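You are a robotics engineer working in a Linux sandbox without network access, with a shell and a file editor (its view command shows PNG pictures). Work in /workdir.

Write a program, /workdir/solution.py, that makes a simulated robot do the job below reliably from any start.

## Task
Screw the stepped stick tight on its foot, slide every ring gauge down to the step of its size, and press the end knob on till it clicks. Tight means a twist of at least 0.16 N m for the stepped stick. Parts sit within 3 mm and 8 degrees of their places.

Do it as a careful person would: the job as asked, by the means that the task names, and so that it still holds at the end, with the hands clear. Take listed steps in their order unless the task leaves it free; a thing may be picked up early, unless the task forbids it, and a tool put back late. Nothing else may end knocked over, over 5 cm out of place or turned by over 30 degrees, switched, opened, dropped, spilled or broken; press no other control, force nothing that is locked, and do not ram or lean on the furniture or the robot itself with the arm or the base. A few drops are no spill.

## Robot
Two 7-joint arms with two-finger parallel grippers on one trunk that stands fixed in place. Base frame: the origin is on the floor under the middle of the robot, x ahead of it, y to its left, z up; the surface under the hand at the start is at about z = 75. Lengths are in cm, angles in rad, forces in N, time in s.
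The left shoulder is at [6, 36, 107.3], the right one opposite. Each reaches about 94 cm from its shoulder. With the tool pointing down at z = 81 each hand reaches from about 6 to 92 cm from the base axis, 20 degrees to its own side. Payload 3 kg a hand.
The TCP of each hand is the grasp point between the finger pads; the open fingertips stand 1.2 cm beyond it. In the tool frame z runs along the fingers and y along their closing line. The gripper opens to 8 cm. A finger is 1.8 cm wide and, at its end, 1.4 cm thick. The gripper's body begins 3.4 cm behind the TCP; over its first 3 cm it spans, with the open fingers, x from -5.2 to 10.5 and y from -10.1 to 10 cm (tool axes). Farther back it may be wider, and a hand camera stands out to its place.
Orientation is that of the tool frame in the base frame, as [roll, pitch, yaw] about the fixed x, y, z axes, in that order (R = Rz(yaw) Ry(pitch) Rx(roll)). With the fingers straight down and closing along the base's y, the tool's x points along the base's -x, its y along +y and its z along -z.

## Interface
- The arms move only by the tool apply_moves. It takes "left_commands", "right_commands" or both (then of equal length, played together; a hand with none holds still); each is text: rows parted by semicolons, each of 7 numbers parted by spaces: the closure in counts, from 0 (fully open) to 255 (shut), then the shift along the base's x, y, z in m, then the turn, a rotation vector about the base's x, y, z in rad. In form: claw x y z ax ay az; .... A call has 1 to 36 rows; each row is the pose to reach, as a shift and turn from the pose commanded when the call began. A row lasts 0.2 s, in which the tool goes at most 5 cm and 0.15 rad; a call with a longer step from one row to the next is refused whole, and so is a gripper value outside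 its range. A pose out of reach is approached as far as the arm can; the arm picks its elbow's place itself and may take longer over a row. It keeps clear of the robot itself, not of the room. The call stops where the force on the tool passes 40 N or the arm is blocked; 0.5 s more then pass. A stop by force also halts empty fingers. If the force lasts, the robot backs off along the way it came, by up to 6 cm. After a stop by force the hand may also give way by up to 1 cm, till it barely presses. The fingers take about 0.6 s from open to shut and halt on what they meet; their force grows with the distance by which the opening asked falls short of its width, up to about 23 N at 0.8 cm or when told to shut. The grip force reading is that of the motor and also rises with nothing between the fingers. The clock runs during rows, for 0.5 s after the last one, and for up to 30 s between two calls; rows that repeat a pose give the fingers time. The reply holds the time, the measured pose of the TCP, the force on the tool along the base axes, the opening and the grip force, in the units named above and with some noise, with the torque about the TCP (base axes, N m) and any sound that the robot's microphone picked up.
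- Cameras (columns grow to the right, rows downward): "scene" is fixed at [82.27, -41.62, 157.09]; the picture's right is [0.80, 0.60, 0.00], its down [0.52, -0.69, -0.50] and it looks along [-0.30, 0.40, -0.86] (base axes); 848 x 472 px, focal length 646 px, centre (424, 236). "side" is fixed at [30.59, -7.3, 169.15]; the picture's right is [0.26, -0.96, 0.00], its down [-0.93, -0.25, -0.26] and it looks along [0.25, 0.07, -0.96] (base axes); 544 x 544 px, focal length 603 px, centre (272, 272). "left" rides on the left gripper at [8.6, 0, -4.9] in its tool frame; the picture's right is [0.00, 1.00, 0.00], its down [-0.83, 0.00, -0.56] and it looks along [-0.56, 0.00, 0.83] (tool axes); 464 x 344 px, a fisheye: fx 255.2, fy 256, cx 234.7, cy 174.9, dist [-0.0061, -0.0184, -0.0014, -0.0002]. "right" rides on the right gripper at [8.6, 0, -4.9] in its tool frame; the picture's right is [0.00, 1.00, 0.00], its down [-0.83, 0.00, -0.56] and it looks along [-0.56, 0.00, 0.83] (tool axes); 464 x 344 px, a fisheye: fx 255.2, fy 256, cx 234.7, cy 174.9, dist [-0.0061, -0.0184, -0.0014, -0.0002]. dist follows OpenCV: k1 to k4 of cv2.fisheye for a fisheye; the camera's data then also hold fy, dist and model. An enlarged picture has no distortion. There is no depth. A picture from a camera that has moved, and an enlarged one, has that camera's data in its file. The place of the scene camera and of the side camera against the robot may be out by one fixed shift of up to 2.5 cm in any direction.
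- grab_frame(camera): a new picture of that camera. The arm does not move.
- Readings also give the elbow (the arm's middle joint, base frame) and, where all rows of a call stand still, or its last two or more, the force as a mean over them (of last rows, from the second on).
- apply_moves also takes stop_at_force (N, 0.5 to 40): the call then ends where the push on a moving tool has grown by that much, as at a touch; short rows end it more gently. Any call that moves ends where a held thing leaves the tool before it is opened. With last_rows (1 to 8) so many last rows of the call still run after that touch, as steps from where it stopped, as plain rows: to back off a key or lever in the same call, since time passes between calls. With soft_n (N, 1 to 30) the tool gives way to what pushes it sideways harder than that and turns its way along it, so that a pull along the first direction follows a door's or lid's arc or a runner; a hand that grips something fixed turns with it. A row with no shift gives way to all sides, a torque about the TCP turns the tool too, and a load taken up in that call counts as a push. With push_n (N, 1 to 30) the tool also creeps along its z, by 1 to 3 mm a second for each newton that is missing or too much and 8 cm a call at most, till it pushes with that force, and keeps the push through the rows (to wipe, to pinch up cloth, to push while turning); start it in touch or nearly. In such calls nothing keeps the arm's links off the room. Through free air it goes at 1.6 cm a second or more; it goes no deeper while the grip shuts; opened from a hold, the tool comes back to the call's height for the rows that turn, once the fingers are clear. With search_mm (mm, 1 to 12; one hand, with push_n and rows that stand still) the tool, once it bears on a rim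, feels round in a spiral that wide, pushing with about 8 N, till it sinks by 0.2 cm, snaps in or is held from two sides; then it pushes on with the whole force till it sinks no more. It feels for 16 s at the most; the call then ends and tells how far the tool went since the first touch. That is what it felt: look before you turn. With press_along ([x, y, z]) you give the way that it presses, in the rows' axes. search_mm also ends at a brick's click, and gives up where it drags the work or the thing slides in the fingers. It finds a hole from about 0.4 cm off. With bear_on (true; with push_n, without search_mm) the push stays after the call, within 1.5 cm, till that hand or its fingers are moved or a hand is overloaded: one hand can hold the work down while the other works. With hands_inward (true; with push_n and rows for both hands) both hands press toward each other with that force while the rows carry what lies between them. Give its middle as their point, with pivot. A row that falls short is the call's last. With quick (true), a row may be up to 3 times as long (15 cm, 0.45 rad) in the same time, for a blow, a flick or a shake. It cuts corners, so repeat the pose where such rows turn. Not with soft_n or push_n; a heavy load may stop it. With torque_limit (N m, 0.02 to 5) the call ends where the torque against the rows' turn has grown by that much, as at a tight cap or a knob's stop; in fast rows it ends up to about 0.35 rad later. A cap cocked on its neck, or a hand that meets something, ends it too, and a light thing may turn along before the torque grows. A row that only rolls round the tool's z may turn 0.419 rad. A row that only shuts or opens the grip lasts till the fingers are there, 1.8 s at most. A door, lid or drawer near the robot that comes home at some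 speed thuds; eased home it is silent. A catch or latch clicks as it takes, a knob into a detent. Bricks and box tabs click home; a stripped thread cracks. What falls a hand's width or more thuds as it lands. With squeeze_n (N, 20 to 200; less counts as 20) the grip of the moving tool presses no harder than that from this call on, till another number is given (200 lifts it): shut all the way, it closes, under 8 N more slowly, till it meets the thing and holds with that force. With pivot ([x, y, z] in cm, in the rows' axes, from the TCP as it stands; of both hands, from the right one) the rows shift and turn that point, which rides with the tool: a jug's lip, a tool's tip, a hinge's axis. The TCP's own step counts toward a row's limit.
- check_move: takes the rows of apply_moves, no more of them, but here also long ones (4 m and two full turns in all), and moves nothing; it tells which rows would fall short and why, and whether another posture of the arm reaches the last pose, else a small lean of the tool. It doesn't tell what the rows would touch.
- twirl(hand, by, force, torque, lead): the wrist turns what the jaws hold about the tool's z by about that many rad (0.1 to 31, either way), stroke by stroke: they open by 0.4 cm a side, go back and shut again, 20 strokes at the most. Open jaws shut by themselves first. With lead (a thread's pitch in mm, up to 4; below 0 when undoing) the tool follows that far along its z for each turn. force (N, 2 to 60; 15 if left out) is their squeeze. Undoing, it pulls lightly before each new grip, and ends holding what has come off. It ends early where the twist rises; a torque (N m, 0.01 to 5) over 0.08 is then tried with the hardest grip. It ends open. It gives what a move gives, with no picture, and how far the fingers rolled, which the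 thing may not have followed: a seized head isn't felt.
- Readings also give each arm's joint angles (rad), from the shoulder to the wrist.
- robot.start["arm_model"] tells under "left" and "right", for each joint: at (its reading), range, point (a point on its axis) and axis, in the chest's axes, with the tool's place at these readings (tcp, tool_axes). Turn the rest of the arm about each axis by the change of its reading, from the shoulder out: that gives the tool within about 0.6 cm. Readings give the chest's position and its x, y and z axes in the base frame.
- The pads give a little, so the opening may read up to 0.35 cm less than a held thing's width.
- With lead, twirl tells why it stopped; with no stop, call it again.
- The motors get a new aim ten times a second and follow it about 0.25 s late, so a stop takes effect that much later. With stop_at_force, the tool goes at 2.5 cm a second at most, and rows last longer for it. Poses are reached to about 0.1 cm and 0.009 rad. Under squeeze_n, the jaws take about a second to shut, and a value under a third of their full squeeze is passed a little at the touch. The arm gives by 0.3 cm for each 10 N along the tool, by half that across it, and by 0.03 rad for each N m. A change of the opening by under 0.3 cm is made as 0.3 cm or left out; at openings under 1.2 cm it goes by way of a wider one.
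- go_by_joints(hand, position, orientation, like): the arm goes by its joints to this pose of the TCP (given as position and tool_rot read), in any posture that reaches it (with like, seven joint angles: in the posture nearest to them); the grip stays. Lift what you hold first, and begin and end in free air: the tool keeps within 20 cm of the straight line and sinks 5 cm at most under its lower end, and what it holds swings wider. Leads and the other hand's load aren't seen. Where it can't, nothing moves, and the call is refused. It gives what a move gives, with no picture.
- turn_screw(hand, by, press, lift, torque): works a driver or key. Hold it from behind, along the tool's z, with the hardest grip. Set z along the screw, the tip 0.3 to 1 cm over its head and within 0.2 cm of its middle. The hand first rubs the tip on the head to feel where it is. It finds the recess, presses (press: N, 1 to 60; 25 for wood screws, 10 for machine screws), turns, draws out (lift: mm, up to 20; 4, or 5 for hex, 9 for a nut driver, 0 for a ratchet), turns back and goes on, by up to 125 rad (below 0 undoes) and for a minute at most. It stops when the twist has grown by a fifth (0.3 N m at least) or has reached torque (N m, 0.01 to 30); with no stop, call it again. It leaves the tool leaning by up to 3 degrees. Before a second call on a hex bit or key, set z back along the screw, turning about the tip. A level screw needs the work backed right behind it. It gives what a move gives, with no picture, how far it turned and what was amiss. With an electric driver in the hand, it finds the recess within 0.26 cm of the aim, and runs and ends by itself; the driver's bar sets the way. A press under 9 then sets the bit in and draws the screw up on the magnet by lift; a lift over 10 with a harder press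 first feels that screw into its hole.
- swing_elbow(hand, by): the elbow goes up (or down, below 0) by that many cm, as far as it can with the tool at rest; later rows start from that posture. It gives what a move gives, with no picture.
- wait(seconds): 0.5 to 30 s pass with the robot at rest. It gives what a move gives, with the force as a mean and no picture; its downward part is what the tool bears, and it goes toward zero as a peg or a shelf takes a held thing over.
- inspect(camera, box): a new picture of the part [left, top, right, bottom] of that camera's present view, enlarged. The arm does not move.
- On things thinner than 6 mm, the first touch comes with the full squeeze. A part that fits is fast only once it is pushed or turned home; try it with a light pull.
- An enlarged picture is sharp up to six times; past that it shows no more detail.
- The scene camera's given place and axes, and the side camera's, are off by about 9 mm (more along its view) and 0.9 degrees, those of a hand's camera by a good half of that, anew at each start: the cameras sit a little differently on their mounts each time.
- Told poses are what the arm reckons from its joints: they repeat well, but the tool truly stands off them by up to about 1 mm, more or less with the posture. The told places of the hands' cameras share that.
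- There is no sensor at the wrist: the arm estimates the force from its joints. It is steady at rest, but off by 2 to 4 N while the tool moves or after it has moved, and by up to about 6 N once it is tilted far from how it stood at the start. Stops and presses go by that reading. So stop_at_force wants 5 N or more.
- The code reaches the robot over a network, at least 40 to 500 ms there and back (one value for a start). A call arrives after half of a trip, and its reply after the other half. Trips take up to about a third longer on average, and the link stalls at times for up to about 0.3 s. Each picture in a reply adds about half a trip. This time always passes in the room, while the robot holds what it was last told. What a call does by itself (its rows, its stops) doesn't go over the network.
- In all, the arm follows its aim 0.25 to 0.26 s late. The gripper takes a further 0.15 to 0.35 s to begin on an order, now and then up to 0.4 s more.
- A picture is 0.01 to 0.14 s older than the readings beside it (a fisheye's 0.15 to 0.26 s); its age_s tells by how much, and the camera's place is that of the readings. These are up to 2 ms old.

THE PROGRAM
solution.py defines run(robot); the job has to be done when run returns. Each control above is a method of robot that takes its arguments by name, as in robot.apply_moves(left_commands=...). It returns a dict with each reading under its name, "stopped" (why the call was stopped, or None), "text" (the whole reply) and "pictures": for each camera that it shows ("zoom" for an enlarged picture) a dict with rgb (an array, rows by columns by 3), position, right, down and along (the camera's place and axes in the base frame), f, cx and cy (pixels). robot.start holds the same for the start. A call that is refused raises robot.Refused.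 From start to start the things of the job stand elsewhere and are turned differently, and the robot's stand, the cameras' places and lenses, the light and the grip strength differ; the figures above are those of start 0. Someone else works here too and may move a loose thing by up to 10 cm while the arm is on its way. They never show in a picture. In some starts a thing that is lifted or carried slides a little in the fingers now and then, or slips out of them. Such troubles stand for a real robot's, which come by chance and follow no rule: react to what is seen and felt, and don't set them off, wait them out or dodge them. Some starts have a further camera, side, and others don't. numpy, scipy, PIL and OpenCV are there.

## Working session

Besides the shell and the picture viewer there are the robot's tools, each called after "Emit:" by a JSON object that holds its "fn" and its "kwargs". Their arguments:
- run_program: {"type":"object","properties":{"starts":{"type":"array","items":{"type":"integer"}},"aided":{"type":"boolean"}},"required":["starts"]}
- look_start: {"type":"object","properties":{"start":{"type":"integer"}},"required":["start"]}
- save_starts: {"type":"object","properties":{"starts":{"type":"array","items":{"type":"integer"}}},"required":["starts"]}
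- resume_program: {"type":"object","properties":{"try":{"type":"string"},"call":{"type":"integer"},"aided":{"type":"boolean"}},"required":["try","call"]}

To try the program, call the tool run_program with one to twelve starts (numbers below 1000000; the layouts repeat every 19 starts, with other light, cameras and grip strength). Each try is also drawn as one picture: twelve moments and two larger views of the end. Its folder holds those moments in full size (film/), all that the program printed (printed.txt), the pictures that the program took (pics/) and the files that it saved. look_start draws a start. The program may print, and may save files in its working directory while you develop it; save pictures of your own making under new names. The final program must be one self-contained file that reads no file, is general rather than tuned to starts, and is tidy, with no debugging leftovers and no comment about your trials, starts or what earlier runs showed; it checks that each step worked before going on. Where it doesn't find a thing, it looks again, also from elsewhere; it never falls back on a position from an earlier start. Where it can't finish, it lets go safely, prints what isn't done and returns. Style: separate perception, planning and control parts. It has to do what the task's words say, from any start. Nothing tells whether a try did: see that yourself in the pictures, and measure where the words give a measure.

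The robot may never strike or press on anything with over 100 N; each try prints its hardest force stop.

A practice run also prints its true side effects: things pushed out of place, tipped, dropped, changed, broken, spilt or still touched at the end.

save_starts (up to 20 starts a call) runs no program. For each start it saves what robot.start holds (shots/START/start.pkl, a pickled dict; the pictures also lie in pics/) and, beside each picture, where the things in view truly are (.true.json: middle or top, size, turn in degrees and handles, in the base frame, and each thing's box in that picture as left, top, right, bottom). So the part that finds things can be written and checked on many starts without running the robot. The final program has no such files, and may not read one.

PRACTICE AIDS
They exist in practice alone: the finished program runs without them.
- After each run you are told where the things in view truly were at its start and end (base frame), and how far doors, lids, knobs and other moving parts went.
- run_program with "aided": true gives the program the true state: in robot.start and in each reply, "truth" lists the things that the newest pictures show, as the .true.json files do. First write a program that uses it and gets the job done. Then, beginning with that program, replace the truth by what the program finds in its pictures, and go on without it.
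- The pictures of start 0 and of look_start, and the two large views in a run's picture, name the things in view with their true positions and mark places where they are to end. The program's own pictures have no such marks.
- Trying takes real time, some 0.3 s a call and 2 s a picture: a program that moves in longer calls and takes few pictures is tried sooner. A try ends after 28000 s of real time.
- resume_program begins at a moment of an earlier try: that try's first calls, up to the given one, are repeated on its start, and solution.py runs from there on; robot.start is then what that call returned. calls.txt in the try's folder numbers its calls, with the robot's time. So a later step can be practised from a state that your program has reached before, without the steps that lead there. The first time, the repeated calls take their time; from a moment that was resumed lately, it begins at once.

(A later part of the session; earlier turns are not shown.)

```bash
cd /workdir/dev; cat p7_plan.py p8_arm.py
```

```text
# ======================================================================================================
# Planning
# ======================================================================================================

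HEADINGS = np.radians(np.arange(-180, 180, 10))
MOST_DROP = 3.5
THREADING_TILT = np.radians(38)


def stacked(poses):
    return np.array([pose.p for pose in poses]), np.array([pose.R for pose in poses])


def by_cost(cost, count):
    """The indices of the lowest finite costs, the lowest first."""
    return [k for k in np.argsort(cost)[:count] if np.isfinite(cost[k])]


def strain(arm, places, rotations):
    """A cost for N tool poses that grows toward the limits of the arm's reach, and is infinite beyond."""
    joints, reached = arm.kinematics.elbow_up(places, rotations)
    return np.where(reached, 5 * np.maximum(0.45 - arm.kinematics.slack(joints), 0), np.inf)


def off_easy_heading(arm, headings):
    """How far headings are from the one at which the hand points away from its own shoulder."""
    return np.abs(wrap(headings + 0.35 * arm.side))


def hand_cloud(opening, load=None):
    """Points on the whole hand and on what it holds."""
    held = [load.frame.to_world(load.shape.sparse_surface)] if load else []
    return np.vstack([HAND_BODY, finger_points(opening, 0.1), *held])


def is_clear(relief, poses, cloud, margin=1.0):
    places, rotations = stacked(poses)
    return bool(np.all(relief.lowest(places, rotations, cloud, margin) + 0.2 < places[:, 2]))


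def forearm_is_clear(kinematics, relief, postures):
    """For each posture whether the elbow and the forearm keep off the walls and all that is on the table."""
    joints = kinematics.forward(postures)[2]
    elbow, wrist = joints[:, 3, None], joints[:, 4, None]
    middles = elbow + np.linspace(0, 1, len(FOREARM))[:, None] * (wrist - elbow)
    lower_half = unit(np.vstack([circle(1.0, 8), circle(1.0, 8) - UP, -UP]))
    points = middles[:, :, None] + FOREARM[:, None, None] * lower_half - UP
    return np.all(relief.top_under(points, 2.6) < points[..., 2], axis=(1, 2))


def elbow_astray(arm):
    """How far an arm's elbow is from where it would be if it were right up."""
    kinematics = arm.kinematics
    usual = kinematics.elbow_up(*kinematics.forward(arm.joints)[:2])[0][0]
    return float(np.linalg.norm(np.subtract(*kinematics.forward([usual, arm.joints])[2][:, 3])))


def swivels(kinematics, relief, cloud, joints):
    """The postures that an arm can change to with the hand and the forearm clear, the most usual first."""
    for posture in kinematics.swivelled(joints):
        between = np.linspace(joints, posture, 7)
        sway = [Pose(p, R) for p, R in zip(*kinematics.forward(between)[:2])]
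        if is_clear(relief, sway, cloud) and forearm_is_clear(kinematics, relief, between[2:]).all():
            yield posture


def plan_legs(arm, relief, cloud, path, beyond):
    """A path in legs that keep the forearm clear, also on a further path; or None.

    Each leg comes with the posture that the arm is to take before it, if it is to change."""
    kinematics, whole = arm.kinematics, [*path, *beyond]
    postures = kinematics.along(arm.joints, whole)
    if postures is None:
        return None
    clear = forearm_is_clear(kinematics, relief, postures)
    if clear.all():
        return [(None, path)]
    latest, plans = min(np.argmin(clear), len(path)), []
    for cut in {latest, latest * 2 // 3, latest // 3, 0}:
        for posture in swivels(kinematics, relief, cloud, postures[cut - 1] if cut else arm.joints):
            after = kinematics.along(posture, whole[cut:])
            if after is not None and forearm_is_clear(kinematics, relief, after).all():
                plans.append((abs([posture, *after][-1][2]), [(None, path[:cut]), (posture, path[cut:])]))
                break
    return min(plans, key=lambda plan: plan[0])[1] if plans else None


def routes(start, goal, relief, cloud):
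    """Paths from one pose to another that rise just clear of what lies between, the best first."""
    for margin, laps in itertools.product((1.6, 0.8), (0, 1, -1)):
        places, rotations = stacked([start, *poses_between(start, goal, laps, step=1.5, step_angle=0.06)])
        needed = ndimage.maximum_filter1d(relief.lowest(places, rotations, cloud, margin) + margin, 5)
        z = np.maximum(places[:, 2], needed)
        places[:, 2] = np.minimum(np.maximum.accumulate(z), np.maximum.accumulate(z[::-1])[::-1])
        if z.max() < TABLE + 60:
            kept = [0, *range(0, len(z) - 1, 2), -1, -1]
            corners = [start, *(Pose(places[k], rotations[k]) for k in kept), goal]
            yield [pose for a, b in zip(corners, corners[1:]) for pose in poses_between(a, b, step=3.2)]


def looking_at(arm, point, heading, tilt, distance, off_middle=0.0):
    """The tool pose at which the arm's camera sees a point from a distance."""
    axes = tool_axes(np.radians(heading), np.radians(tilt))
    camera = axes @ arm.camera.R
    return Pose(point - unit(camera[:, 2] + off_middle * camera[:, 0]) * distance - axes @ arm.camera.p, axes)


def side_views(scene, arm):
    """Poses from which the arm's camera sees the whole stand from the side."""
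    poses = [looking_at(arm, scene.foot.at(9.0), arm.side * heading, tilt, 20.0)
             for tilt in (-20, -8) for heading in (100, 140, 180, 60)]
    return [pose for pose in poses if is_clear(scene.relief(), [pose], hand_cloud(8.0))]


def calibration_views(scene, arm):
    """Poses that show the foot from near and far and from several sides."""
    poses = [looking_at(arm, scene.foot.at(1.0), arm.side * heading, *rest) for heading, *rest in
             [(0, 34, 32), (0, 34, 18), (30, 45, 20, 0.25), (90, 10, 19, -0.3), (180, 0, 20), (180, 0, 30, 0.3)]]
    return [pose for pose in poses if is_clear(scene.relief(), [pose], hand_cloud(0.0), margin=2.0)]


def held_tilt(held):
    """The tilt that the tool has when the part it holds is upright."""
    return float(np.arctan2(held.axis[0], -held.axis[2]))


def as_held(part, pose):
    """A part in the frame of the tool. A ring is the same either way up, and is taken the way that suits."""
    held = part.seen_from(pose)
    return held.flipped() if part.shape.bore and not -0.9 < held_tilt(held) <= np.pi - 0.9 else held


@dataclass(frozen=True)
class Grasp:
    arm: "Arm"
    part: Part
    pose: Pose
    opening: float
    width: float
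    cost: float

    @property
    def held(self):
        return as_held(self.part, self.pose)


def grasp_poses(part, grip, relief, opening, width, margin):
    """Tool poses with the pads on a stretch of the part and the hand clear of all else, and a cost for each."""
    closing = circle(1.0, 72 if abs(part.axis[2]) < 0.5 else 36) @ part.frame.R.T
    closing = closing[np.abs(closing[:, 2]) < 0.45]
    down = unit(closing * closing[:, 2:] - UP)
    plumb = np.stack([np.cross(closing, down), closing, down], axis=-1)
    tilts, shifts = np.array(list(itertools.product((-14, 0, 12, 24, 32, 38), (0.0, -0.35, 0.35)))).T
    rotations = (plumb[:, None] @ turn(np.outer(np.radians(tilts), [0, 1, 0]))).reshape(-1, 3, 3)
    places = (part.at(np.mean(grip)) + 0.3 * UP + shifts[:, None] * plumb[:, None, :, 0]).reshape(-1, 3)
    places[:, 2] = np.max([places[:, 2],
                           relief.lowest(places, rotations, finger_points(opening, width), margin) + 0.1,
                           relief.lowest(places, rotations, HAND_BODY, margin + 0.6) + 0.1], axis=0)
    line = part.at(np.linspace(*grip, 12)[:, None])
    overlap = on_pads((line - places[:, None]) @ rotations).mean(axis=1)
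    cost = 4 * (1 - overlap) + np.tile(np.abs(shifts), len(plumb)) + 2 * np.abs(rotations[:, 2, 1])
    good = overlap > (0.9 if part.shape is STICK else 0.4)
    return places[good], rotations[good], cost[good]


def best_tilt(shape):
    """A ring is best held aslant, so that the stick passes the hand."""
    return THREADING_TILT if shape.bore else 0.0


def plan_grasps(scene, arms, part, tilt=0.0, grip=None, shunned=()):
    """Ways to take a part from above, the best first. Those like the shunned ones come late."""
    grip, relief, grasps = grip or part.shape.grip, scene.relief(part.shape), []
    width = 2 * part.shape.radius_at(np.mean(grip))
    for play, margin, risk in ((1.2, 0.4, 0.0), (0.7, 0.2, 1.0), (0.7, 0.0, 2.5)):
        places, rotations, cost = grasp_poses(part, grip, relief, width + play, width, margin)
        if not len(cost):
            continue
        poses = [Pose(p, R) for p, R in zip(places, rotations)]
        tilts = (np.arcsin(rotations[:, 2, 0]) if part.shape is STICK
                 else np.array([held_tilt(as_held(part, pose)) for pose in poses]))
        cost += risk + 2.5 * np.abs(tilts - tilt)
        for failed in shunned:
            if failed.part.shape is part.shape:
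                cost += 2.0 * np.abs(rotations[:, :, 1] @ failed.pose.R[:, 1]) ** 8
        for arm in arms:
            far_side = np.maximum(-arm.side * part.middle[1] / 15 + 0.5, 0)
            total = (cost + far_side + 0.2 * off_easy_heading(arm, np.arctan2(rotations[:, 1, 0], rotations[:, 0, 0]))
                     + np.maximum(strain(arm, places, rotations), strain(arm, places + 8 * UP, rotations)))
            grasps += [Grasp(arm, part, poses[k], width + play, width, total[k]) for k in by_cost(total, 25)]
    return sorted(grasps, key=lambda grasp: grasp.cost)


def upright_axes(held, headings):
    """The tool's axes at these headings that hold a part upright."""
    axes = tool_axes(0.0, held_tilt(held))
    return turn(np.multiply.outer(headings, UP)) @ turn_onto(axes @ held.axis, UP) @ axes


def seating(scene, held, opening, headings):
    """Tool poses at these headings that hold a part in its place, and how far over each the hand must stop."""
    rotations = upright_axes(held, headings)
    places = scene.place_of(held.shape).origin - rotations @ held.origin
    relief, width = scene.relief(held.shape), 2 * held.shape.radius_at(np.mean(held.shape.grip))
    lowest = np.maximum(relief.lowest(places, rotations, HAND_BODY, 1.6, off_stand=0.2) + 0.3,
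                        relief.lowest(places, rotations, finger_points(opening, width), 0.4, off_stand=0.1) + 0.1)
    return places, rotations, np.maximum(lowest - places[:, 2], 0)


def can_be_seated(scene, grasp):
    """Whether a ring or the knob can go to its place just as it is grasped."""
    drop = seating(scene, grasp.held, grasp.opening, np.zeros(1))[2][0]
    return drop < MOST_DROP if grasp.part.shape.bore else drop < 0.2 and abs(held_tilt(grasp.held)) < 1.5


def entry_height(scene, shape):
    """How far over its place a part meets the stud or the stick's tip."""
    return STUD_TOP - BOSS_TOP if shape is STICK else STICK.length - shape.seat


def plan_hovering(scene, arm, held, opening, gap):
    """Poses that hold a part in line with the stand, a gap over the stud or the tip, the best first."""
    places, rotations, drops = seating(scene, held, opening, HEADINGS)
    above = places + (entry_height(scene, held.shape) + gap) * UP
    cost = (drops + 0.5 * off_easy_heading(arm, HEADINGS)
            + np.maximum(strain(arm, places, rotations), strain(arm, above, rotations)))
    return [Pose(above[k], rotations[k]) for k in by_cost(cost, 8) if drops[k] < MOST_DROP + 2]


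def threading_hold(ring):
    """How a ring sits in the hand that threads it."""
    return Part(ring, np.zeros(3), UP).seen_from(Pose((RING_HEIGHT / 2 + 0.3) * UP, tool_axes(0.0, THREADING_TILT)))


def plan_lowering(scene, pose, held, opening):
    """How far over its place a held part is, and the lowest that the hand can bring it at this heading."""
    heading = np.arctan2(pose.R[1, 0], pose.R[0, 0])
    over = pose.to_world(held.origin)[2] - scene.place_of(held.shape).origin[2]
    return over, seating(scene, held, opening, np.array([heading]))[2][0]


def erecting_path(grasp):
    """The way from a grasp of the lying stick's top step to the stick standing on its collar."""
    stick, start = grasp.part, grasp.pose
    hinge = unit(np.cross(stick.axis, UP))
    rim = stick.origin - STICK.radius * np.cross(hinge, stick.axis)
    grip = stick.at(np.mean(STICK.grip))
    lean = turn_vector(turn_onto(start.R[:, 2], -UP))
    path = []
    for share in np.linspace(0, 1, 25)[1:]:
        righted = turn(share * lean)
        place = rim + turn(share * stick.tilt * hinge) @ (grip - rim) + righted @ (start.p - grip)
        path.append(Pose(place, righted @ start.R))
    return path


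def can_be_erected(scene, grasp):
    """Whether the stick stands already, or can swing upright between the pads with the hand clear all the way."""
    if not grasp.part.lies:
        return True
    return abs(grasp.pose.R[2, 1]) < 0.05 and is_clear(scene.relief(STICK), erecting_path(grasp)[2:], HAND_BODY)


def free_spots(scene, part):
    """Places on the bare table with room for the hand all around, the nearest to a part first."""
    grid, relief = Relief.grid, scene.relief(part.shape)
    room = ndimage.distance_transform_edt(relief.heights == 0)[::5, ::5] / grid.scale - part.shape.length / 2
    spots = grid.points()[::5, ::5]
    off_foot = np.linalg.norm((spots - scene.foot.origin)[..., :2], axis=-1)
    allowed = ((spots[..., 0] > 40) & (spots[..., 0] < scene.foot.origin[0] + 3) & (np.abs(spots[..., 1]) < 36)
               & (off_foot > 13 + part.shape.length / 2) & (room > 2.0))
    cost = np.linalg.norm(spots - part.middle, axis=-1) + 12 * np.maximum(4.5 - room, 0)
    return [spots[row, column] for column, row in peaks(np.where(allowed, -cost, -999), -998, 5, 4)]


def at_rest(part):
    """How a part comes to lie when it is let go just over the bare table."""
    if part.shape is STICK and part.lies:
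        return lying_stick(part, *STICK_RESTS[0])
    return Part(part.shape, np.append(part.middle[:2], TABLE), UP)


def plan_setting_down(scene, arm, held, opening):
    """Poses that lay a held part on a free spot: the stick as it is, the others as flat as the hand can."""
    now, relief = arm.pose, scene.relief(held.shape)
    heading = now.swing_and_twist()[1]
    if held.shape is STICK:
        rotations = turn(np.outer(HEADINGS - heading, UP)) @ now.R
    else:
        rotations = tool_axes(HEADINGS, np.clip(held_tilt(held), -0.25, THREADING_TILT + 0.05))
    plans = []
    for spot in free_spots(scene, held.carried_by(now)):
        places = spot - rotations @ held.middle
        places[:, 2] = relief.lowest(places, rotations, hand_cloud(opening, held), 0.6) + 0.05
        cost = (10 * (places[:, 2] - places[:, 2].min()) + 0.3 * np.abs(wrap(HEADINGS - heading))
                + strain(arm, places, rotations))
        plans += [Pose(places[k], rotations[k]) for k in by_cost(cost, 3) if places[k, 2] < places[:, 2].min() + 0.3]
    return plans


COLLAR_OPENING = 5.0


def on_collar(foot, heading):
    """The tool pose that takes the collar with the pads' corners, leaned so that the camera passes the stick."""
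    axes = turn(np.radians(8) * level(heading)) @ tool_axes(heading, np.radians(40))
    to_corner = axes @ [-np.sin(np.radians(40)), 0.0, np.cos(np.radians(40))]
    return Pose(foot.at(BOSS_TOP + 1.4) - 0.65 * to_corner - 0.25 * level(heading), axes)


def plan_tightening(scene, arms):
    """Strokes that turn the collar clockwise, each as an arm and its poses, the best first."""
    poses = [on_collar(scene.foot, heading) for heading in HEADINGS]
    places, rotations = stacked(poses)
    relief = scene.relief(STICK)
    blocked = places[:, 2] < np.maximum(relief.lowest(places, rotations, HAND_BODY, 0.8) + 0.1,
                                        relief.lowest(places, rotations, finger_points(COLLAR_OPENING), 0.2) + 0.1)
    plans = []
    for arm in arms:
        cost = np.where(blocked, np.inf, strain(arm, places, rotations) + 0.3 * off_easy_heading(arm, HEADINGS))
        for count, shortness in ((6, 0.0), (4, 1.5)):
            worst = np.max([np.roll(cost, back) for back in range(count)], axis=0) + shortness
            plans += [(worst[k], arm, [on_collar(scene.foot, HEADINGS[k] - np.radians(5 * n))
                                       for n in range(2 * count - 1)]) for k in by_cost(worst, 3)]
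    return [plan[1:] for plan in sorted(plans, key=lambda plan: plan[0])]

# ======================================================================================================
# Control
# ======================================================================================================

class Setback(Exception):
    """A step did not come out as planned."""


class Arm:
    """One arm with its gripper and camera. Its poses are in the frame that both arms share."""

    FULL_OPENING = 8.0
    MOST_ROWS = 36
    SMALLEST_BOX = 78

    def __init__(self, robot, hand):
        start = robot.start
        self.robot, self.hand, self.readings = robot, hand, start
        self.side = 1 if hand == "left" else -1
        self.parking = Pose(np.array([42.0, 36.0 * self.side, 118.0]), tool_axes(np.pi, 0.0))
        self.mount = Mount()
        self.kinematics = Kinematics(start["arm_model"][hand], start["chest position"], start["chest axes"])
        self.lens = start["pictures"][hand]
        camera = camera_pose(self.lens)
        self.camera = Pose(self.pose.to_local(camera.p), self.pose.R.T @ camera.R)
        self.opening, self.load = self.FULL_OPENING, None
        self.shut = self.parked = self.heard_click = False

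    def reading(self, name):
        return np.array(self.readings[f"{self.hand}_{name}"], float)

    @property
    def pose(self):
        axes = Rotation.from_euler("xyz", self.reading("tool_rot")).as_matrix()
        return Pose(self.reading("position") + self.mount.offset, axes)

    @property
    def joints(self):
        return self.reading("joint angles")

    @property
    def width(self):
        return float(self.reading("width"))

    def call(self, control, **arguments):
        try:
            reply = getattr(self.robot, control)(**arguments)
        except self.robot.Refused as refusal:
            raise Setback(f"{control} was refused: {refusal}") from None
        self.heard_click |= any(line.startswith("heard") and ("snap" in line or "click" in line)
                                for line in reply["text"].splitlines())
        return reply

    def rows(self, path):
        """The rows for a path, as the argument of a move."""
        now, closure = self.pose, 255 if self.shut else round(255 * (1 - self.opening / self.FULL_OPENING))
        rows, last = [], np.zeros(3)
        for pose in path:
            short = turn_vector(pose.R @ now.R.T)
            last = min(short, short - 2 * np.pi * unit(short), key=lambda vector: np.linalg.norm(vector - last))
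            rows.append([*(pose.p - now.p) / 100, *last])
        return {f"{self.hand}_commands": ";".join(f"{closure} " + " ".join(f"{v:.5f}" for v in row) for row in rows)}

    def can_follow(self, path):
        """Whether the robot itself finds that the arm reaches the poses of a path."""
        stride = -(-len(path) // self.MOST_ROWS)
        return "fall short" not in self.call("check_move", **self.rows(path[::-1][::stride][::-1]))["text"]

    def follow(self, path, touch=None):
        """Go along a path. With a touch (N), stop at such a push; tells whether that happened."""
        options = {"stop_at_force": touch} if touch else {}
        path, self.parked = list(path), False
        while path:
            now = self.pose
            leg = list(itertools.takewhile(lambda pose: np.linalg.norm(turn_vector(pose.R @ now.R.T)) < 2.8,
                                           path[:self.MOST_ROWS - 1]))
            path = path[len(leg):]
            self.readings = self.call("apply_moves", **self.rows(leg + leg[-1:]), **options)
            stopped = self.readings["stopped"]
            if stopped and touch and "as much as was asked" in stopped:
                return True
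            if stopped:
                raise Setback(f"the {self.hand} arm was stopped: {stopped}")
            if np.linalg.norm(self.pose.p - leg[-1].p) > 1.2:
                raise Setback(f"the {self.hand} arm fell short")
        return False

    def go_straight(self, goal, step=3.0, touch=None):
        return self.follow(poses_between(self.pose, goal, step=step), touch)

    def rise(self, height, step=3.0, touch=None):
        """Go straight up, or down if the height is below zero."""
        return self.go_straight(self.pose.shifted(height * UP), step, touch)

    def feel_down(self, force):
        """Go down till the load bears on something, feel around for its hole, and push it home."""
        self.readings = self.call("apply_moves", **self.rows([self.pose] * 2), push_n=force, search_mm=5,
                                  press_along=[0, 0, -1])

    def set_fingers(self, shut):
        self.shut = shut
        self.readings = self.call("apply_moves", **self.rows([self.pose] * 3))

    def open(self, opening=None):
        """Let go, and open as wide as asked or as the fingers were before they shut."""
        self.opening, self.load = opening or self.opening, None
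        self.set_fingers(shut=False)

    def grip(self, width, most_over=0.3):
        """Shut the fingers on something that should be this wide."""
        self.set_fingers(shut=True)
        if not -0.4 < self.width - width < most_over:
            raise Setback(f"the fingers shut to {self.width:.1f} cm instead of {width:.1f} cm")

    def take_posture(self, joints):
        """Change to another posture with the tool at the same pose."""
        if np.abs(joints - self.joints).max() > 0.08:
            self.readings = self.call("go_by_joints", hand=self.hand, position=self.reading("position").tolist(),
                                      orientation=self.reading("tool_rot").tolist(), like=joints.tolist())

    def rest(self):
        self.readings = self.call("wait", seconds=0.5)

    def twirl(self, angle):
        self.readings = self.call("twirl", hand=self.hand, by=angle, force=20, torque=0.22, lead=THREAD_PITCH_MM)

    def picture_of(self, point, radius):
        """An enlarged picture of a ball of this radius about a point."""
        pose, lens = self.pose.shifted(-self.mount.offset), self.lens
        local = self.mount.correct(Pose(pose.to_world(self.camera.p), pose.R @ self.camera.R)).to_local(point)
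        size = np.array(lens["rgb"].shape[1::-1])
        half = np.clip(lens["f"] * np.arctan2(radius, np.linalg.norm(local)), self.SMALLEST_BOX / 2, size.min() / 2)
        centre = (lens["cx"], lens["cy"]) + lens["f"] * angle_between(local, UP) * unit(local[:2])
        centre = np.clip(centre, half, size - half)
        box = np.clip(np.round([centre - half, centre + half]), 0, size).astype(int).ravel().tolist()
        zoom = self.call("inspect", camera=self.hand, box=box)["pictures"]["zoom"]
        return View(zoom["rgb"], camera_pose(zoom), zoom["f"], (zoom["cx"], zoom["cy"]), self.mount)
```

```bash
cd /workdir/dev; cat p9_job.py wrap.py
```

```text
# ======================================================================================================
# The job
# ======================================================================================================

STATIONS = [(58, 19, 115), (52, 8, 113), (64, 27, 116)]
NUDGES = [(0, 0, 0), (0, 0, 0), (0.14, 0, 0), (-0.14, 0, 0), (0, 0.14, 0), (0, -0.14, 0)]
SEATED = 0.25
KNOB_PRESS = 22
MOST_SETBACKS_IN_A_ROW, MOST_STEPS = 8, 90


class Job:
    """The state of the work, and its steps. A step may end early, when it has only made room for itself."""

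    def __init__(self, robot):
        self.arms = [Arm(robot, "left"), Arm(robot, "right")]
        self.scene, self.shunned, self.cleared = None, [], set()
        self.calibrated = self.up_to_date = self.tight = self.clicked = False
        self.setbacks = 0

    # ---- Moving about --------------------------------------------------------------------------------

    def surroundings(self, arm):
        """The relief that an arm must keep clear of, and the points of its hand and its load."""
        relief = self.scene.relief() if self.scene else unseen_relief(max(53.5, abs(arm.pose.p[1]) + 13))
        return relief, hand_cloud(round(arm.width, 1), arm.load)

    def reach(self, arm, goal, beyond=()):
        """Take an arm to a pose over all that is in the way, if it can go there and on along a further path."""
        relief, cloud = self.surroundings(arm)
        for path in routes(arm.pose, goal, relief, cloud):
            legs = plan_legs(arm, relief, cloud, path, beyond)
            if not legs:
                continue
            if goal is not arm.parking:
                for other in self.arms:
                    if other is not arm:
                        self.park(other)
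            if arm.can_follow([*path, *beyond]):
                for posture, leg in legs:
                    if posture is not None:
                        arm.take_posture(posture)
                    arm.follow(leg)
                return True
        return False

    def go(self, arm, goals, then_down=0.0):
        """Take an arm to the first of these poses that it can reach and go down from."""
        if not any(self.reach(arm, goal, poses_between(goal, goal.shifted(-then_down * UP))) for goal in goals):
            raise Setback(f"the {arm.hand} arm finds no way")

    def park(self, arm):
        if not arm.parked:
            self.go(arm, [arm.parking])
            self.raise_elbow(arm)
            arm.parked = True

    def raise_elbow(self, arm):
        arm.take_posture(next(swivels(arm.kinematics, *self.surroundings(arm), arm.joints), arm.joints))

    def straighten(self, arm):
        """An elbow wanders as the arm works. Bring it back up, with the hand well over everything."""
        if not arm.parked and elbow_astray(arm) > 9.0:
            self.reach(arm, arm.pose.shifted(max(TABLE + 30 - arm.pose.p[2], 0) * UP))
            for _ in range(2):
                self.raise_elbow(arm)

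    def working_first(self):
        return sorted(self.arms, key=lambda arm: arm.parked)

    # ---- Looking -------------------------------------------------------------------------------------

    def photograph(self, arm):
        """Pictures from a station above the table: those that cover it, and close-ups of all that may be a part."""
        x, y, z = STATIONS[max(self.setbacks - 1, 0) % len(STATIONS)]
        below = np.array([x, arm.side * y, TABLE])
        self.go(arm, [Pose(below + (z - TABLE) * UP, tool_axes(0.0, np.radians(24)))])
        arm.set_fingers(shut=True)
        wide = arm.picture_of(below, 50)
        arm.mount.cast = colour_cast(wide)
        covering = [wide, *(arm.picture_of(below + (ahead, left, 0), 15) for ahead in (-10, 19) for left in (-14, 14))]
        overview = Overview(covering)
        foot = self.scene.foot if self.calibrated else guess_foot([overview])
        sought = LOOSE[len(self.scene.stand):] if self.calibrated else LOOSE
        roughs = [rough for shape in sought for rough in guess(overview, shape, foot)] if foot else []
        close_ups = [arm.picture_of(rough.middle, rough.shape.length / 2 + 2.5) for rough in roughs]
        arm.open()
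        return covering, close_ups

    def calibrate(self):
        """Find the errors of both hands' cameras and the foot's exact place, from views of the foot."""
        places = {}
        for arm in self.working_first():
            views = []
            for pose in calibration_views(self.scene, arm):
                if self.reach(arm, pose):
                    arm.rest()
                    views.append(arm.picture_of(self.scene.foot.at(1.0), 7.0))
            foot, share = fit_part(self.scene.foot, views, (1.5, 1.0, *CLOSE_IN[:5], 0.08), LEVEL, mount=arm.mount)
            if len(views) < 3 or share < 0.4:
                raise Setback(f"the {arm.hand} camera does not show the foot well")
            self.scene.foot, places[arm] = foot, foot.origin
        self.scene.foot = Part(FOOT, np.mean(list(places.values()), axis=0), UP)
        for arm, place in places.items():
            arm.mount.offset = self.scene.foot.origin - place
        self.calibrated = True

    def survey(self):
        """Look over the whole table and find everything anew."""
        if self.calibrated:
            self.recheck_stand()
        stations = [self.photograph(arm) for arm in self.working_first()]
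        if not self.calibrated:
            self.scene = rough_scene(stations)
            if not self.scene:
                raise Setback("the foot is not to be seen")
            self.calibrate()
        self.scene = read_scene(stations, self.scene.foot, self.scene.stand)
        self.up_to_date = True

    def view_stand(self):
        """A picture of the stand from the side; after each setback from another side."""
        arm = self.working_first()[0]
        poses = side_views(self.scene, arm)
        self.go(arm, poses[self.setbacks:] + poses[:self.setbacks])
        arm.open(max(arm.opening, 4.0))
        return arm.picture_of(self.scene.foot.at(9.0), 7.5)

    def look_on_stick(self, shape):
        """See whether a ring or the knob is on the stick, and how high."""
        scene = self.scene
        part, share = find_on_stick(self.view_stand(), shape, scene.stand[0])
        scene.stand = [other for other in scene.stand if other.shape is not shape]
        if share > 0.25:
            scene.stand.append(replace(scene.place_of(shape), origin=scene.foot.at(part.origin[2] - TABLE)))
        return share > 0.25

    def recheck_stand(self):
        """After a setback the stick may have fallen off the stud, or a part may have dropped onto the stick."""
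        scene = self.scene
        if self.tight:
            self.look_on_stick(next((ring for ring in RINGS if scene.over_seat(ring) > SEATED), KNOB))
            return
        scene.stand = [scene.place_of(STICK)]
        if stick_on_foot(self.view_stand(), scene) is None:
            scene.stand = []

    def look_again(self, arm, part):
        """A close look at a loose part, which may have been moved."""
        view = arm.picture_of(part.middle, part.shape.length / 2 + 1.6)
        seen, share = find_again(part, view, self.scene.parts(part.shape))
        if share < least_share(part.shape):
            raise Setback(f"the {part.shape.name} is not where it was")
        self.scene.loose[part.shape] = seen
        return seen

    # ---- Taking and setting down ---------------------------------------------------------------------

    def loose(self, shape):
        if shape not in self.scene.loose:
            raise Setback(f"the {shape.name} is not to be seen")
        return self.scene.loose[shape]

    def grasps(self, part, **wishes):
        return plan_grasps(self.scene, self.arms, part, shunned=self.shunned, **wishes)[:16]

    def take(self, grasps):
        """Take a part by the first grasp in reach. Gives that grasp, or None if a close look calls for a new plan."""
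        self.straighten(grasps[0].arm)
        for grasp in grasps:
            above = grasp.pose.shifted((3.5 + 0.6 * grasp.part.shape.length) * UP)
            if self.reach(grasp.arm, above, poses_between(above, grasp.pose)):
                break
        else:
            self.shunned += grasps[:1]
            raise Setback("no grasp is in reach")
        arm = grasp.arm
        arm.open(grasp.opening)
        part = self.look_again(arm, grasp.part)
        shift = (part.frame.to_world(grasp.part.frame.to_local(grasp.pose.p)) - grasp.pose.p
                 if part.shape is STICK and part.lies else part.middle - grasp.part.middle) * (1, 1, 0)
        if np.linalg.norm(shift) > 0.35 or angle_between(part.axis, grasp.part.axis) > 0.25:
            return None
        grasp = replace(grasp, part=part, pose=grasp.pose.shifted(shift))
        self.shunned.append(grasp)
        arm.go_straight(grasp.pose.shifted(2.0 * UP), step=1.5)
        if arm.go_straight(grasp.pose, step=0.3, touch=6) and arm.pose.p[2] > grasp.pose.p[2] + 0.3:
            raise Setback(f"the hand met something on its way to the {part.shape.name}")
        arm.grip(grasp.width, most_over=0.12 if part.shape is STICK else 0.3)
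        self.shunned.pop()
        arm.load = as_held(self.scene.loose.pop(part.shape), arm.pose)
        return replace(grasp, pose=arm.pose)

    def set_down(self, arm):
        """Lay what an arm holds on a free spot."""
        poses = plan_setting_down(self.scene, arm, arm.load, arm.opening)
        self.go(arm, [pose.shifted(2.0 * UP) for pose in poses], then_down=2.0)
        arm.rise(-2.0, step=0.3, touch=6)
        part = at_rest(arm.load.carried_by(arm.pose))
        arm.open()
        arm.rise(3.5 + 0.6 * part.shape.length, step=1.5)
        self.look_again(arm, part)

    def put_aside(self, part):
        """Move a part to a free spot; if it is hemmed in, the nearest neighbour that isn't."""
        def distance(other):
            points = other.frame.to_world(other.shape.sparse_surface)
            return 0.0 if other is part else np.linalg.norm(points - part.middle, axis=1).min()

        for other in sorted(self.scene.loose.values(), key=distance):
            grip = STICK_BALANCE if other.shape is STICK and other.lies else None
            grasps = self.grasps(other, grip=grip) if distance(other) < 10 else []
            if grasps:
                grasp = self.take(grasps)
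                if grasp:
                    grasp.arm.rise(2.0, step=0.7)
                    self.set_down(grasp.arm)
                return
        raise Setback(f"the hand has no room to take the {part.shape.name}")

    def aim(self, arm, gap, nudge):
        """Bring what an arm holds in line with the stand, a gap over it, by what its camera shows of both."""
        scene, shape = self.scene, arm.load.shape
        top = scene.stand[0] if scene.stand else scene.foot
        target = scene.place_of(shape).at(entry_height(scene, shape) + gap)
        for _ in range(4):
            arm.rest()
            held = arm.load.carried_by(arm.pose)
            views = ([arm.picture_of(held.at(8.0), 4.5), arm.picture_of(held.origin, 5.5)] if shape is STICK
                     else [arm.picture_of(held.at(-gap / 2), 3.2)])
            held, share = find_in_hand(held, views)
            if share < least_share(shape) / 2:
                raise Setback(f"the {shape.name} does not show in the hand")
            arm.load = as_held(held, arm.pose)
            seen = target + axis_as_seen(top, views, [held, *scene.stand[1:]]) + nudge
            axes = turn_onto(held.axis, UP) @ arm.pose.R
            arm.go_straight(Pose(seen - axes @ arm.load.origin, axes), step=0.5)
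            if np.linalg.norm((seen - held.origin)[:2]) < 0.25 and held.tilt < (0.02 if shape is STICK else 0.1):
                return

    def insert(self, arm, within):
        """Lower what an arm holds onto the stand, till it is in its place or has gone in to within a height of it."""
        scene, shape = self.scene, arm.load.shape
        entry = entry_height(scene, shape)
        self.go(arm, plan_hovering(scene, arm, arm.load, arm.opening, 1.8), then_down=entry + 1.8)
        for nudge in NUDGES if shape is STICK else NUDGES[:3]:
            self.aim(arm, 1.2, nudge)
            over, lowest = plan_lowering(scene, arm.pose, arm.load, arm.opening)
            if shape.bore:
                arm.rise(max(lowest, 0.08) - over, step=0.4, touch=8)
            elif shape is KNOB:
                arm.rise(entry + 0.4 - over, step=0.4, touch=6)
                arm.feel_down(KNOB_PRESS)
            else:
                arm.rise(-over, step=0.15, touch=6)
            over = plan_lowering(scene, arm.pose, arm.load, arm.opening)[0]
            if over < -0.8:
                raise Setback(f"the {shape.name} went past its place")
            if over < within or (shape is KNOB and arm.heard_click):
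                return
            arm.rise(entry + 1.2 - over, step=1.0)
        raise Setback(f"the {shape.name} does not go on")

    # ---- The steps -----------------------------------------------------------------------------------

    def in_the_way(self):
        """A part that must leave the foot's side while the hand can still get there, or None."""
        scene = self.scene
        built = replace(scene, stand=[scene.place_of(STICK)], loose={})
        near = sorted((part for part in scene.loose.values() if part.shape is not STICK and scene.off_foot(part) < 14),
                      key=scene.off_foot)
        for part in near:
            if part.shape in self.cleared:
                continue
            grasps = plan_grasps(built, self.arms, part, best_tilt(part.shape))[:8]
            if scene.off_foot(part) < 7.0 or not any(g.cost < 3.2 and can_be_seated(built, g) for g in grasps):
                return part
            self.cleared.add(part.shape)
        return near[0] if near and not plan_tightening(scene, self.arms) else None

    def mount_stick(self):
        """Stand the stick on the foot's stud."""
        scene, stick, obstacle = self.scene, self.loose(STICK), self.in_the_way()
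        grasps = [] if obstacle else [grasp for grasp in self.grasps(stick) if can_be_erected(scene, grasp)]
        if not grasps:
            return self.put_aside(obstacle or stick)
        grasp = self.take(grasps)
        if not grasp:
            return
        arm = grasp.arm
        if stick.lies:
            hinge = arm.load.at(np.mean(STICK.grip))
            arm.follow(erecting_path(grasp))
            arm.load = Part(STICK, arm.pose.to_world(hinge) - np.mean(STICK.grip) * UP, UP).seen_from(arm.pose)
        arm.rise(2.0, step=0.7)
        self.insert(arm, within=0.8)
        arm.open()
        scene.stand.append(scene.place_of(STICK))

    def screw_stick(self):
        """Spin the stick down its thread by the top step, then tighten it by the collar."""
        for attempt in range(3):
            rise = stick_on_foot(self.view_stand(), self.scene)
            if rise is None:
                raise Setback("the stick does not stand on the foot")
            if rise < 0.17:
                return self.tighten_collar()
            if attempt < 2:
                self.spin_down(rise)
        raise Setback("the stick does not go down its thread")

    def spin_down(self, rise):
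        arm, grip = self.working_first()[0], self.scene.place_of(STICK).at(rise + np.mean(STICK.grip) + 0.3)
        self.go(arm, [Pose(grip + 3.5 * UP, tool_axes(heading * arm.side, 0.0)) for heading in (1.5, 0.5, 2.5)], 4.0)
        arm.open(3.0)
        arm.rise(-3.5, step=0.5, touch=6)
        for _ in range(2):
            arm.twirl(np.pi * (10 * rise / THREAD_PITCH_MM + 1.3))
        arm.open()

    def tighten_collar(self):
        """Turn the collar with the hardest grip till the fingers slip on it, which takes well over the twist asked."""
        for arm, stroke in plan_tightening(self.scene, self.arms):
            above = stroke[0].shifted((STICK.length + 1.0) * UP)
            if self.reach(arm, above, [*poses_between(above, stroke[0]), *stroke]):
                break
        else:
            raise Setback("the collar is out of reach")
        stick = self.scene.stand[0]
        arm.open(COLLAR_OPENING)
        if arm.go_straight(stroke[0], step=0.5, touch=8) and arm.pose.p[2] > stroke[0].p[2] + 0.3:
            raise Setback("the hand met something on its way to the collar")
        before = None
        for _ in range(10):
            arm.go_straight(stroke[0])
            arm.rest()
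            view = arm.picture_of(stick.at(4.0), 3.0)
            if before and not has_turned(before, view, stick):
                self.tight = True
                return
            before = view
            arm.grip(2 * STICK.radius)
            arm.follow(stroke[1:])
            arm.open()
            arm.follow(stroke[::-1])
        raise Setback("the stick goes on turning")

    def fetch(self, shape):
        """Take a ring or the knob so that it can go to its place. Gives the arm, or None if room was made instead."""
        part = self.loose(shape)
        grasps = [grasp for grasp in self.grasps(part, tilt=best_tilt(shape)) if can_be_seated(self.scene, grasp)]
        grasp = self.take(grasps) if grasps else self.put_aside(part)
        if grasp:
            grasp.arm.rise(2.0, step=0.7)
            return grasp.arm
        return None

    def slide_on_ring(self, ring):
        if self.scene.over_seat(ring) < np.inf:
            return self.lead_down(ring)
        arm = self.fetch(ring)
        if arm:
            self.insert(arm, within=entry_height(self.scene, ring) - 0.7)
            arm.open()
            if not self.look_on_stick(ring):
                raise Setback(f"the {ring.name} is not on the stick")

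    def lead_down(self, ring):
        """Take hold of a ring that hangs above its step, which squares it, and push it down."""
        scene, arm, held, opening = self.scene, self.working_first()[0], threading_hold(ring), 2 * ring.radius + 1.2
        self.go(arm, plan_hovering(scene, arm, held, opening, 1.8), then_down=entry_height(scene, ring) + 1.8)
        arm.open(opening)
        over, lowest = plan_lowering(scene, arm.pose, held, opening)
        hold = max(scene.over_seat(ring), lowest)
        arm.rise(hold - over, step=0.5, touch=8)
        arm.set_fingers(shut=True)
        arm.rise(max(lowest, 0.08) - hold, step=0.2, touch=12)
        arm.open()
        self.look_on_stick(ring)
        if scene.over_seat(ring) > SEATED:
            raise Setback(f"the {ring.name} does not go down to its step")

    def put_on_knob(self):
        arm = self.fetch(KNOB)
        if not arm:
            return
        arm.heard_click = False
        try:
            self.insert(arm, within=0.45)
            arm.open()
        finally:
            self.clicked = arm.heard_click
        if not self.look_on_stick(KNOB):
            raise Setback("the knob is not on the stick")

    def press_knob(self):
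        """Press on the knob's top with the shut fingers."""
        arm, top = self.working_first()[0], self.scene.place_of(KNOB).at(KNOB.length + 1.2)
        self.go(arm, [Pose(top + 2.0 * UP, tool_axes(heading * arm.side, 0.0)) for heading in (1.5, 0.0, 3.0)], 2.0)
        arm.heard_click = False
        arm.set_fingers(shut=True)
        arm.rise(-3.2, step=0.12, touch=28)
        arm.rise(4.0, step=1.0)
        self.look_on_stick(KNOB)
        self.clicked = arm.heard_click or self.scene.over_seat(KNOB) < 0.1
        if not self.clicked:
            raise Setback("the knob does not click")

    # ---- The course of the work ----------------------------------------------------------------------

    def remaining(self):
        """What isn't done yet, in its order: the words for each step, and the step."""
        over = {shape: self.scene.over_seat(shape) if self.scene else np.inf for shape in LOOSE}
        steps = [(over[STICK] == np.inf, "standing the stepped stick on its foot", self.mount_stick),
                 (not self.tight, "screwing the stepped stick tight", self.screw_stick),
                 *((over[ring] > SEATED, f"sliding down the {ring.name}", functools.partial(self.slide_on_ring, ring))
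                   for ring in RINGS),
                 (over[KNOB] == np.inf, "putting on the end knob", self.put_on_knob),
                 (not self.clicked, "pressing the end knob till it clicks", self.press_knob)]
        return [(words, step) for left, words, step in steps if left]

    def let_go(self, arm):
        """Free the hand without dropping anything, and lift it clear."""
        arm.rest()
        if arm.load and arm.width > 0.5:
            with contextlib.suppress(Setback):
                self.set_down(arm)
        if arm.load and arm.width > 0.5:
            arm.rise(TABLE - arm.pose.p[2], step=0.5, touch=6)
        arm.open()
        arm.rise(max(TABLE + 22 - arm.pose.p[2], 0.0), step=2.0)

    def recover(self):
        self.up_to_date = False
        for arm in self.arms:
            if not arm.parked:
                with contextlib.suppress(Setback):
                    self.let_go(arm)

    def work(self):
        fewest_left = len(self.remaining())
        for _ in range(MOST_STEPS):
            if not self.remaining() or self.setbacks >= MOST_SETBACKS_IN_A_ROW:
                return
            try:
                step = self.remaining()[0][1] if self.up_to_date else self.survey
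                step()
            except Setback as setback:
                print(f"Setback: {setback}.")
                self.setbacks += 1
                self.recover()
            if len(self.remaining()) < fewest_left:
                fewest_left, self.setbacks = len(self.remaining()), 0

    def finish(self):
        """Bring both hands clear and say how the work stands."""
        if self.remaining():
            self.recover()
        for arm in self.arms:
            with contextlib.suppress(Setback):
                self.park(arm)
        left = ", ".join(words for words, _ in self.remaining())
        print(f"Not done: {left}." if left else "Done: the stick is tight, and the rings and the knob are on.")


def run(robot):
    job = Job(robot)
    try:
        job.work()
    finally:
        job.finish()


# ---- dev wrapper (not part of the final program)
import pickle as _pk, time as _tm, sys as _sys, traceback as _tb
_run=run; STOP_ON_BLOCK=True
def run(robot):
    LOG=[]; T={t['name']:t for t in robot.start.get('truth',[]) or []}; NOW=[0.0]; N=[0]; ELB={'left':[],'right':[]}; EV=[]; CALLS=[]
    np.set_printoptions(precision=2,suppress=True,linewidth=250)
    def say(*a): print('%5.0f #%d'%(NOW[0],N[0]),*a)
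    class R:
        Refused=robot.Refused; start=robot.start
        def __getattr__(s,n):
            def f(**k):
                r=getattr(robot,n)(**k); N[0]+=1
                CALLS.append((n,k,{a:b for a,b in r.items() if a not in('pictures','truth')}))
                if 't' in r:
                    NOW[0]=r['t']
                    for h in ELB: ELB[h].append(r[h+'_elbow'])
                for t in r.get('truth',[]) or []: T[t['name']]=t
                for cam,p in (r.get('pictures') or {}).items():
                    fr=_sys._getframe(3); tag=fr.f_code.co_name
                    if tag[0]=='<': tag=fr.f_back.f_code.co_name
                    LOG.append(dict({a:b for a,b in p.items() if a!='rgb'},png=cv2.imencode('.jpg',p['rgb'][:,:,::-1],[1,97])[1],cam=k.get('camera'),tag=tag,t=NOW[0],truth=r.get('truth')))
                ex=[l for l in r['text'].split('\n') if l.startswith('heard')]
                if n=='twirl': ex=[l for l in r['text'].split('\n') if not l.startswith(('t:','left_','right_','chest'))]
                if (r.get('stopped') and 'as much as' not in r['stopped']) or ex: say('   ',n,r.get('stopped'),ex)
                if 'blocked' in (r.get('stopped') or ''):
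                    say({a:np.array(b) for a,b in r.items() if a.endswith(('position','rot','angles','elbow','force'))})
                    if STOP_ON_BLOCK: raise KeyError('blocked')
                return r
            return f
    g=globals()
    def err(p):
        t=T.get(p.shape.name)
        return '' if t is None or 'truth' not in robot.start else ' err%s tilt %.0f/%s'%(p.middle-t['centre'],np.degrees(p.tilt),t['tilt'])
    def hook(name,show):
        f=g[name]
        def w(*a,**k):
            r=f(*a,**k); EV.append((name,len(LOG),NOW[0],[(x.shape.name,x.origin,x.axis) for x in (*a,*(r if isinstance(r,tuple) else ())) if isinstance(x,Part)],{h.hand:(h.mount.error,h.mount.offset,h.mount.cast) for h in JOB[0].arms}))
            say('  ',name,'p%d'%(len(LOG)-1),show(r,*a)); return r
        g[name]=w
    mv=lambda r,p,*a:'%s %.2f moved%s tilt %.1f%s'%(p.shape.name[:6],r[1],r[0].origin-p.origin,np.degrees(r[0].tilt),err(r[0]))
    hook('find_again',mv); hook('find_in_hand',mv); hook('axis_as_seen',lambda r,*a:r)
    hook('stick_on_foot',lambda r,*a:r); hook('find_on_stick',lambda r,v,s,st:'%s %.2f over %.2f%s'%(s.name[:6],r[1],r[0].origin[2]-st.origin[2]-s.seat,err(r[0])))
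    hook('has_turned',lambda r,a,b,s:(r,round(float(unit(ink_on_stick(a,s).ravel())@unit(ink_on_stick(b,s).ravel())),2)))
    hook('read_scene',lambda r,*a:'foot %s '%r.foot.origin+'; '.join('%s %s %.0f'%(s.name[:4],p.middle.round(1),np.degrees(p.tilt)) for s,p in r.loose.items())+' MISSING %s'%[s.name for s in LOOSE[len(r.stand):] if s not in r.loose])
    JOB=[None]
    def meth(cls,name,before=None,after=None):
        f=getattr(cls,name)
        def w(self,*a,**k):
            if cls is Job: JOB[0]=self
            if before and not (name=='take_posture' and self.pose.p[2]>117): say(name,before(self,*a,**k))
            r=f(self,*a,**k)
            if after: say('  ',name,after(self,r,*a,**k))
            return r
        setattr(cls,name,w)
    for n in ('survey','mount_stick','screw_stick','tighten_collar','put_on_knob','press_knob','recover'): meth(Job,n,lambda s:'')
    meth(Job,'slide_on_ring',lambda s,r:r.name); meth(Job,'lead_down',lambda s,r:r.name); meth(Job,'put_aside',lambda s,p:p.shape.name)
    meth(Job,'calibrate',after=lambda s,r:[(a.mount.error,a.mount.offset) for a in s.arms])
    meth(Job,'take',after=lambda s,r,gs:r and '%s h%.0f t%.0f c%.1f w%.2f z%.2f'%(r.arm.hand,np.degrees(r.pose.swing_and_twist()[1]),np.degrees(held_tilt(r.held)),r.cost,r.arm.width,r.pose.p[2]))
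    meth(Job,'straighten',after=lambda s,r,a:'%.0f'%elbow_astray(a)) if 0 else None
    meth(Arm,'take_posture',lambda s,j:'' if 0 else '%s %s -> %s at %s'%(s.hand,s.joints[:3],j[:3],s.pose.p.round(0)))
    f0=Arm.rise
    def rise(self,height,step=3.0,touch=None):
        z=self.pose.p[2]; r=f0(self,height,step,touch)
        if touch or -0.3<height<0: say('     down %.2f of %.2f'%(z-self.pose.p[2],-height),'TOUCH' if r else '','F',self.reading('force'),'' if not self.load or not JOB[0].scene else 'over %.2f'%(self.pose.to_world(self.load.origin)[2]-JOB[0].scene.place_of(self.load.shape).origin[2]))
        return r
    Arm.rise=rise
    meth(Arm,'feel_down',after=lambda s,r,f:[l for l in s.readings['text'].split('\n') if 'since the first' in l or l.startswith('stopped')])
    if STOP_ON_BLOCK:
        fin=Job.finish; Job.finish=lambda s: None if _sys.exc_info()[0] else fin(s)
    try: _run(R())
    except Exception: _tb.print_exc(file=_sys.stdout)
    finally:
        _pk.dump(dict(log=LOG,ev=EV,calls=CALLS,start={k:v for k,v in robot.start.items()}),open('log.pkl','wb'))
        E={h:np.array(v) for h,v in ELB.items()}
        say('END pics',len(LOG),'cpu %.0f'%_tm.process_time(),'elbow ymax %.0f ymin %.0f zmin %.0f'%(E['left'][:,1].max(),E['right'][:,1].min(),min(e[:,2].min() for e in E.values())))
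```

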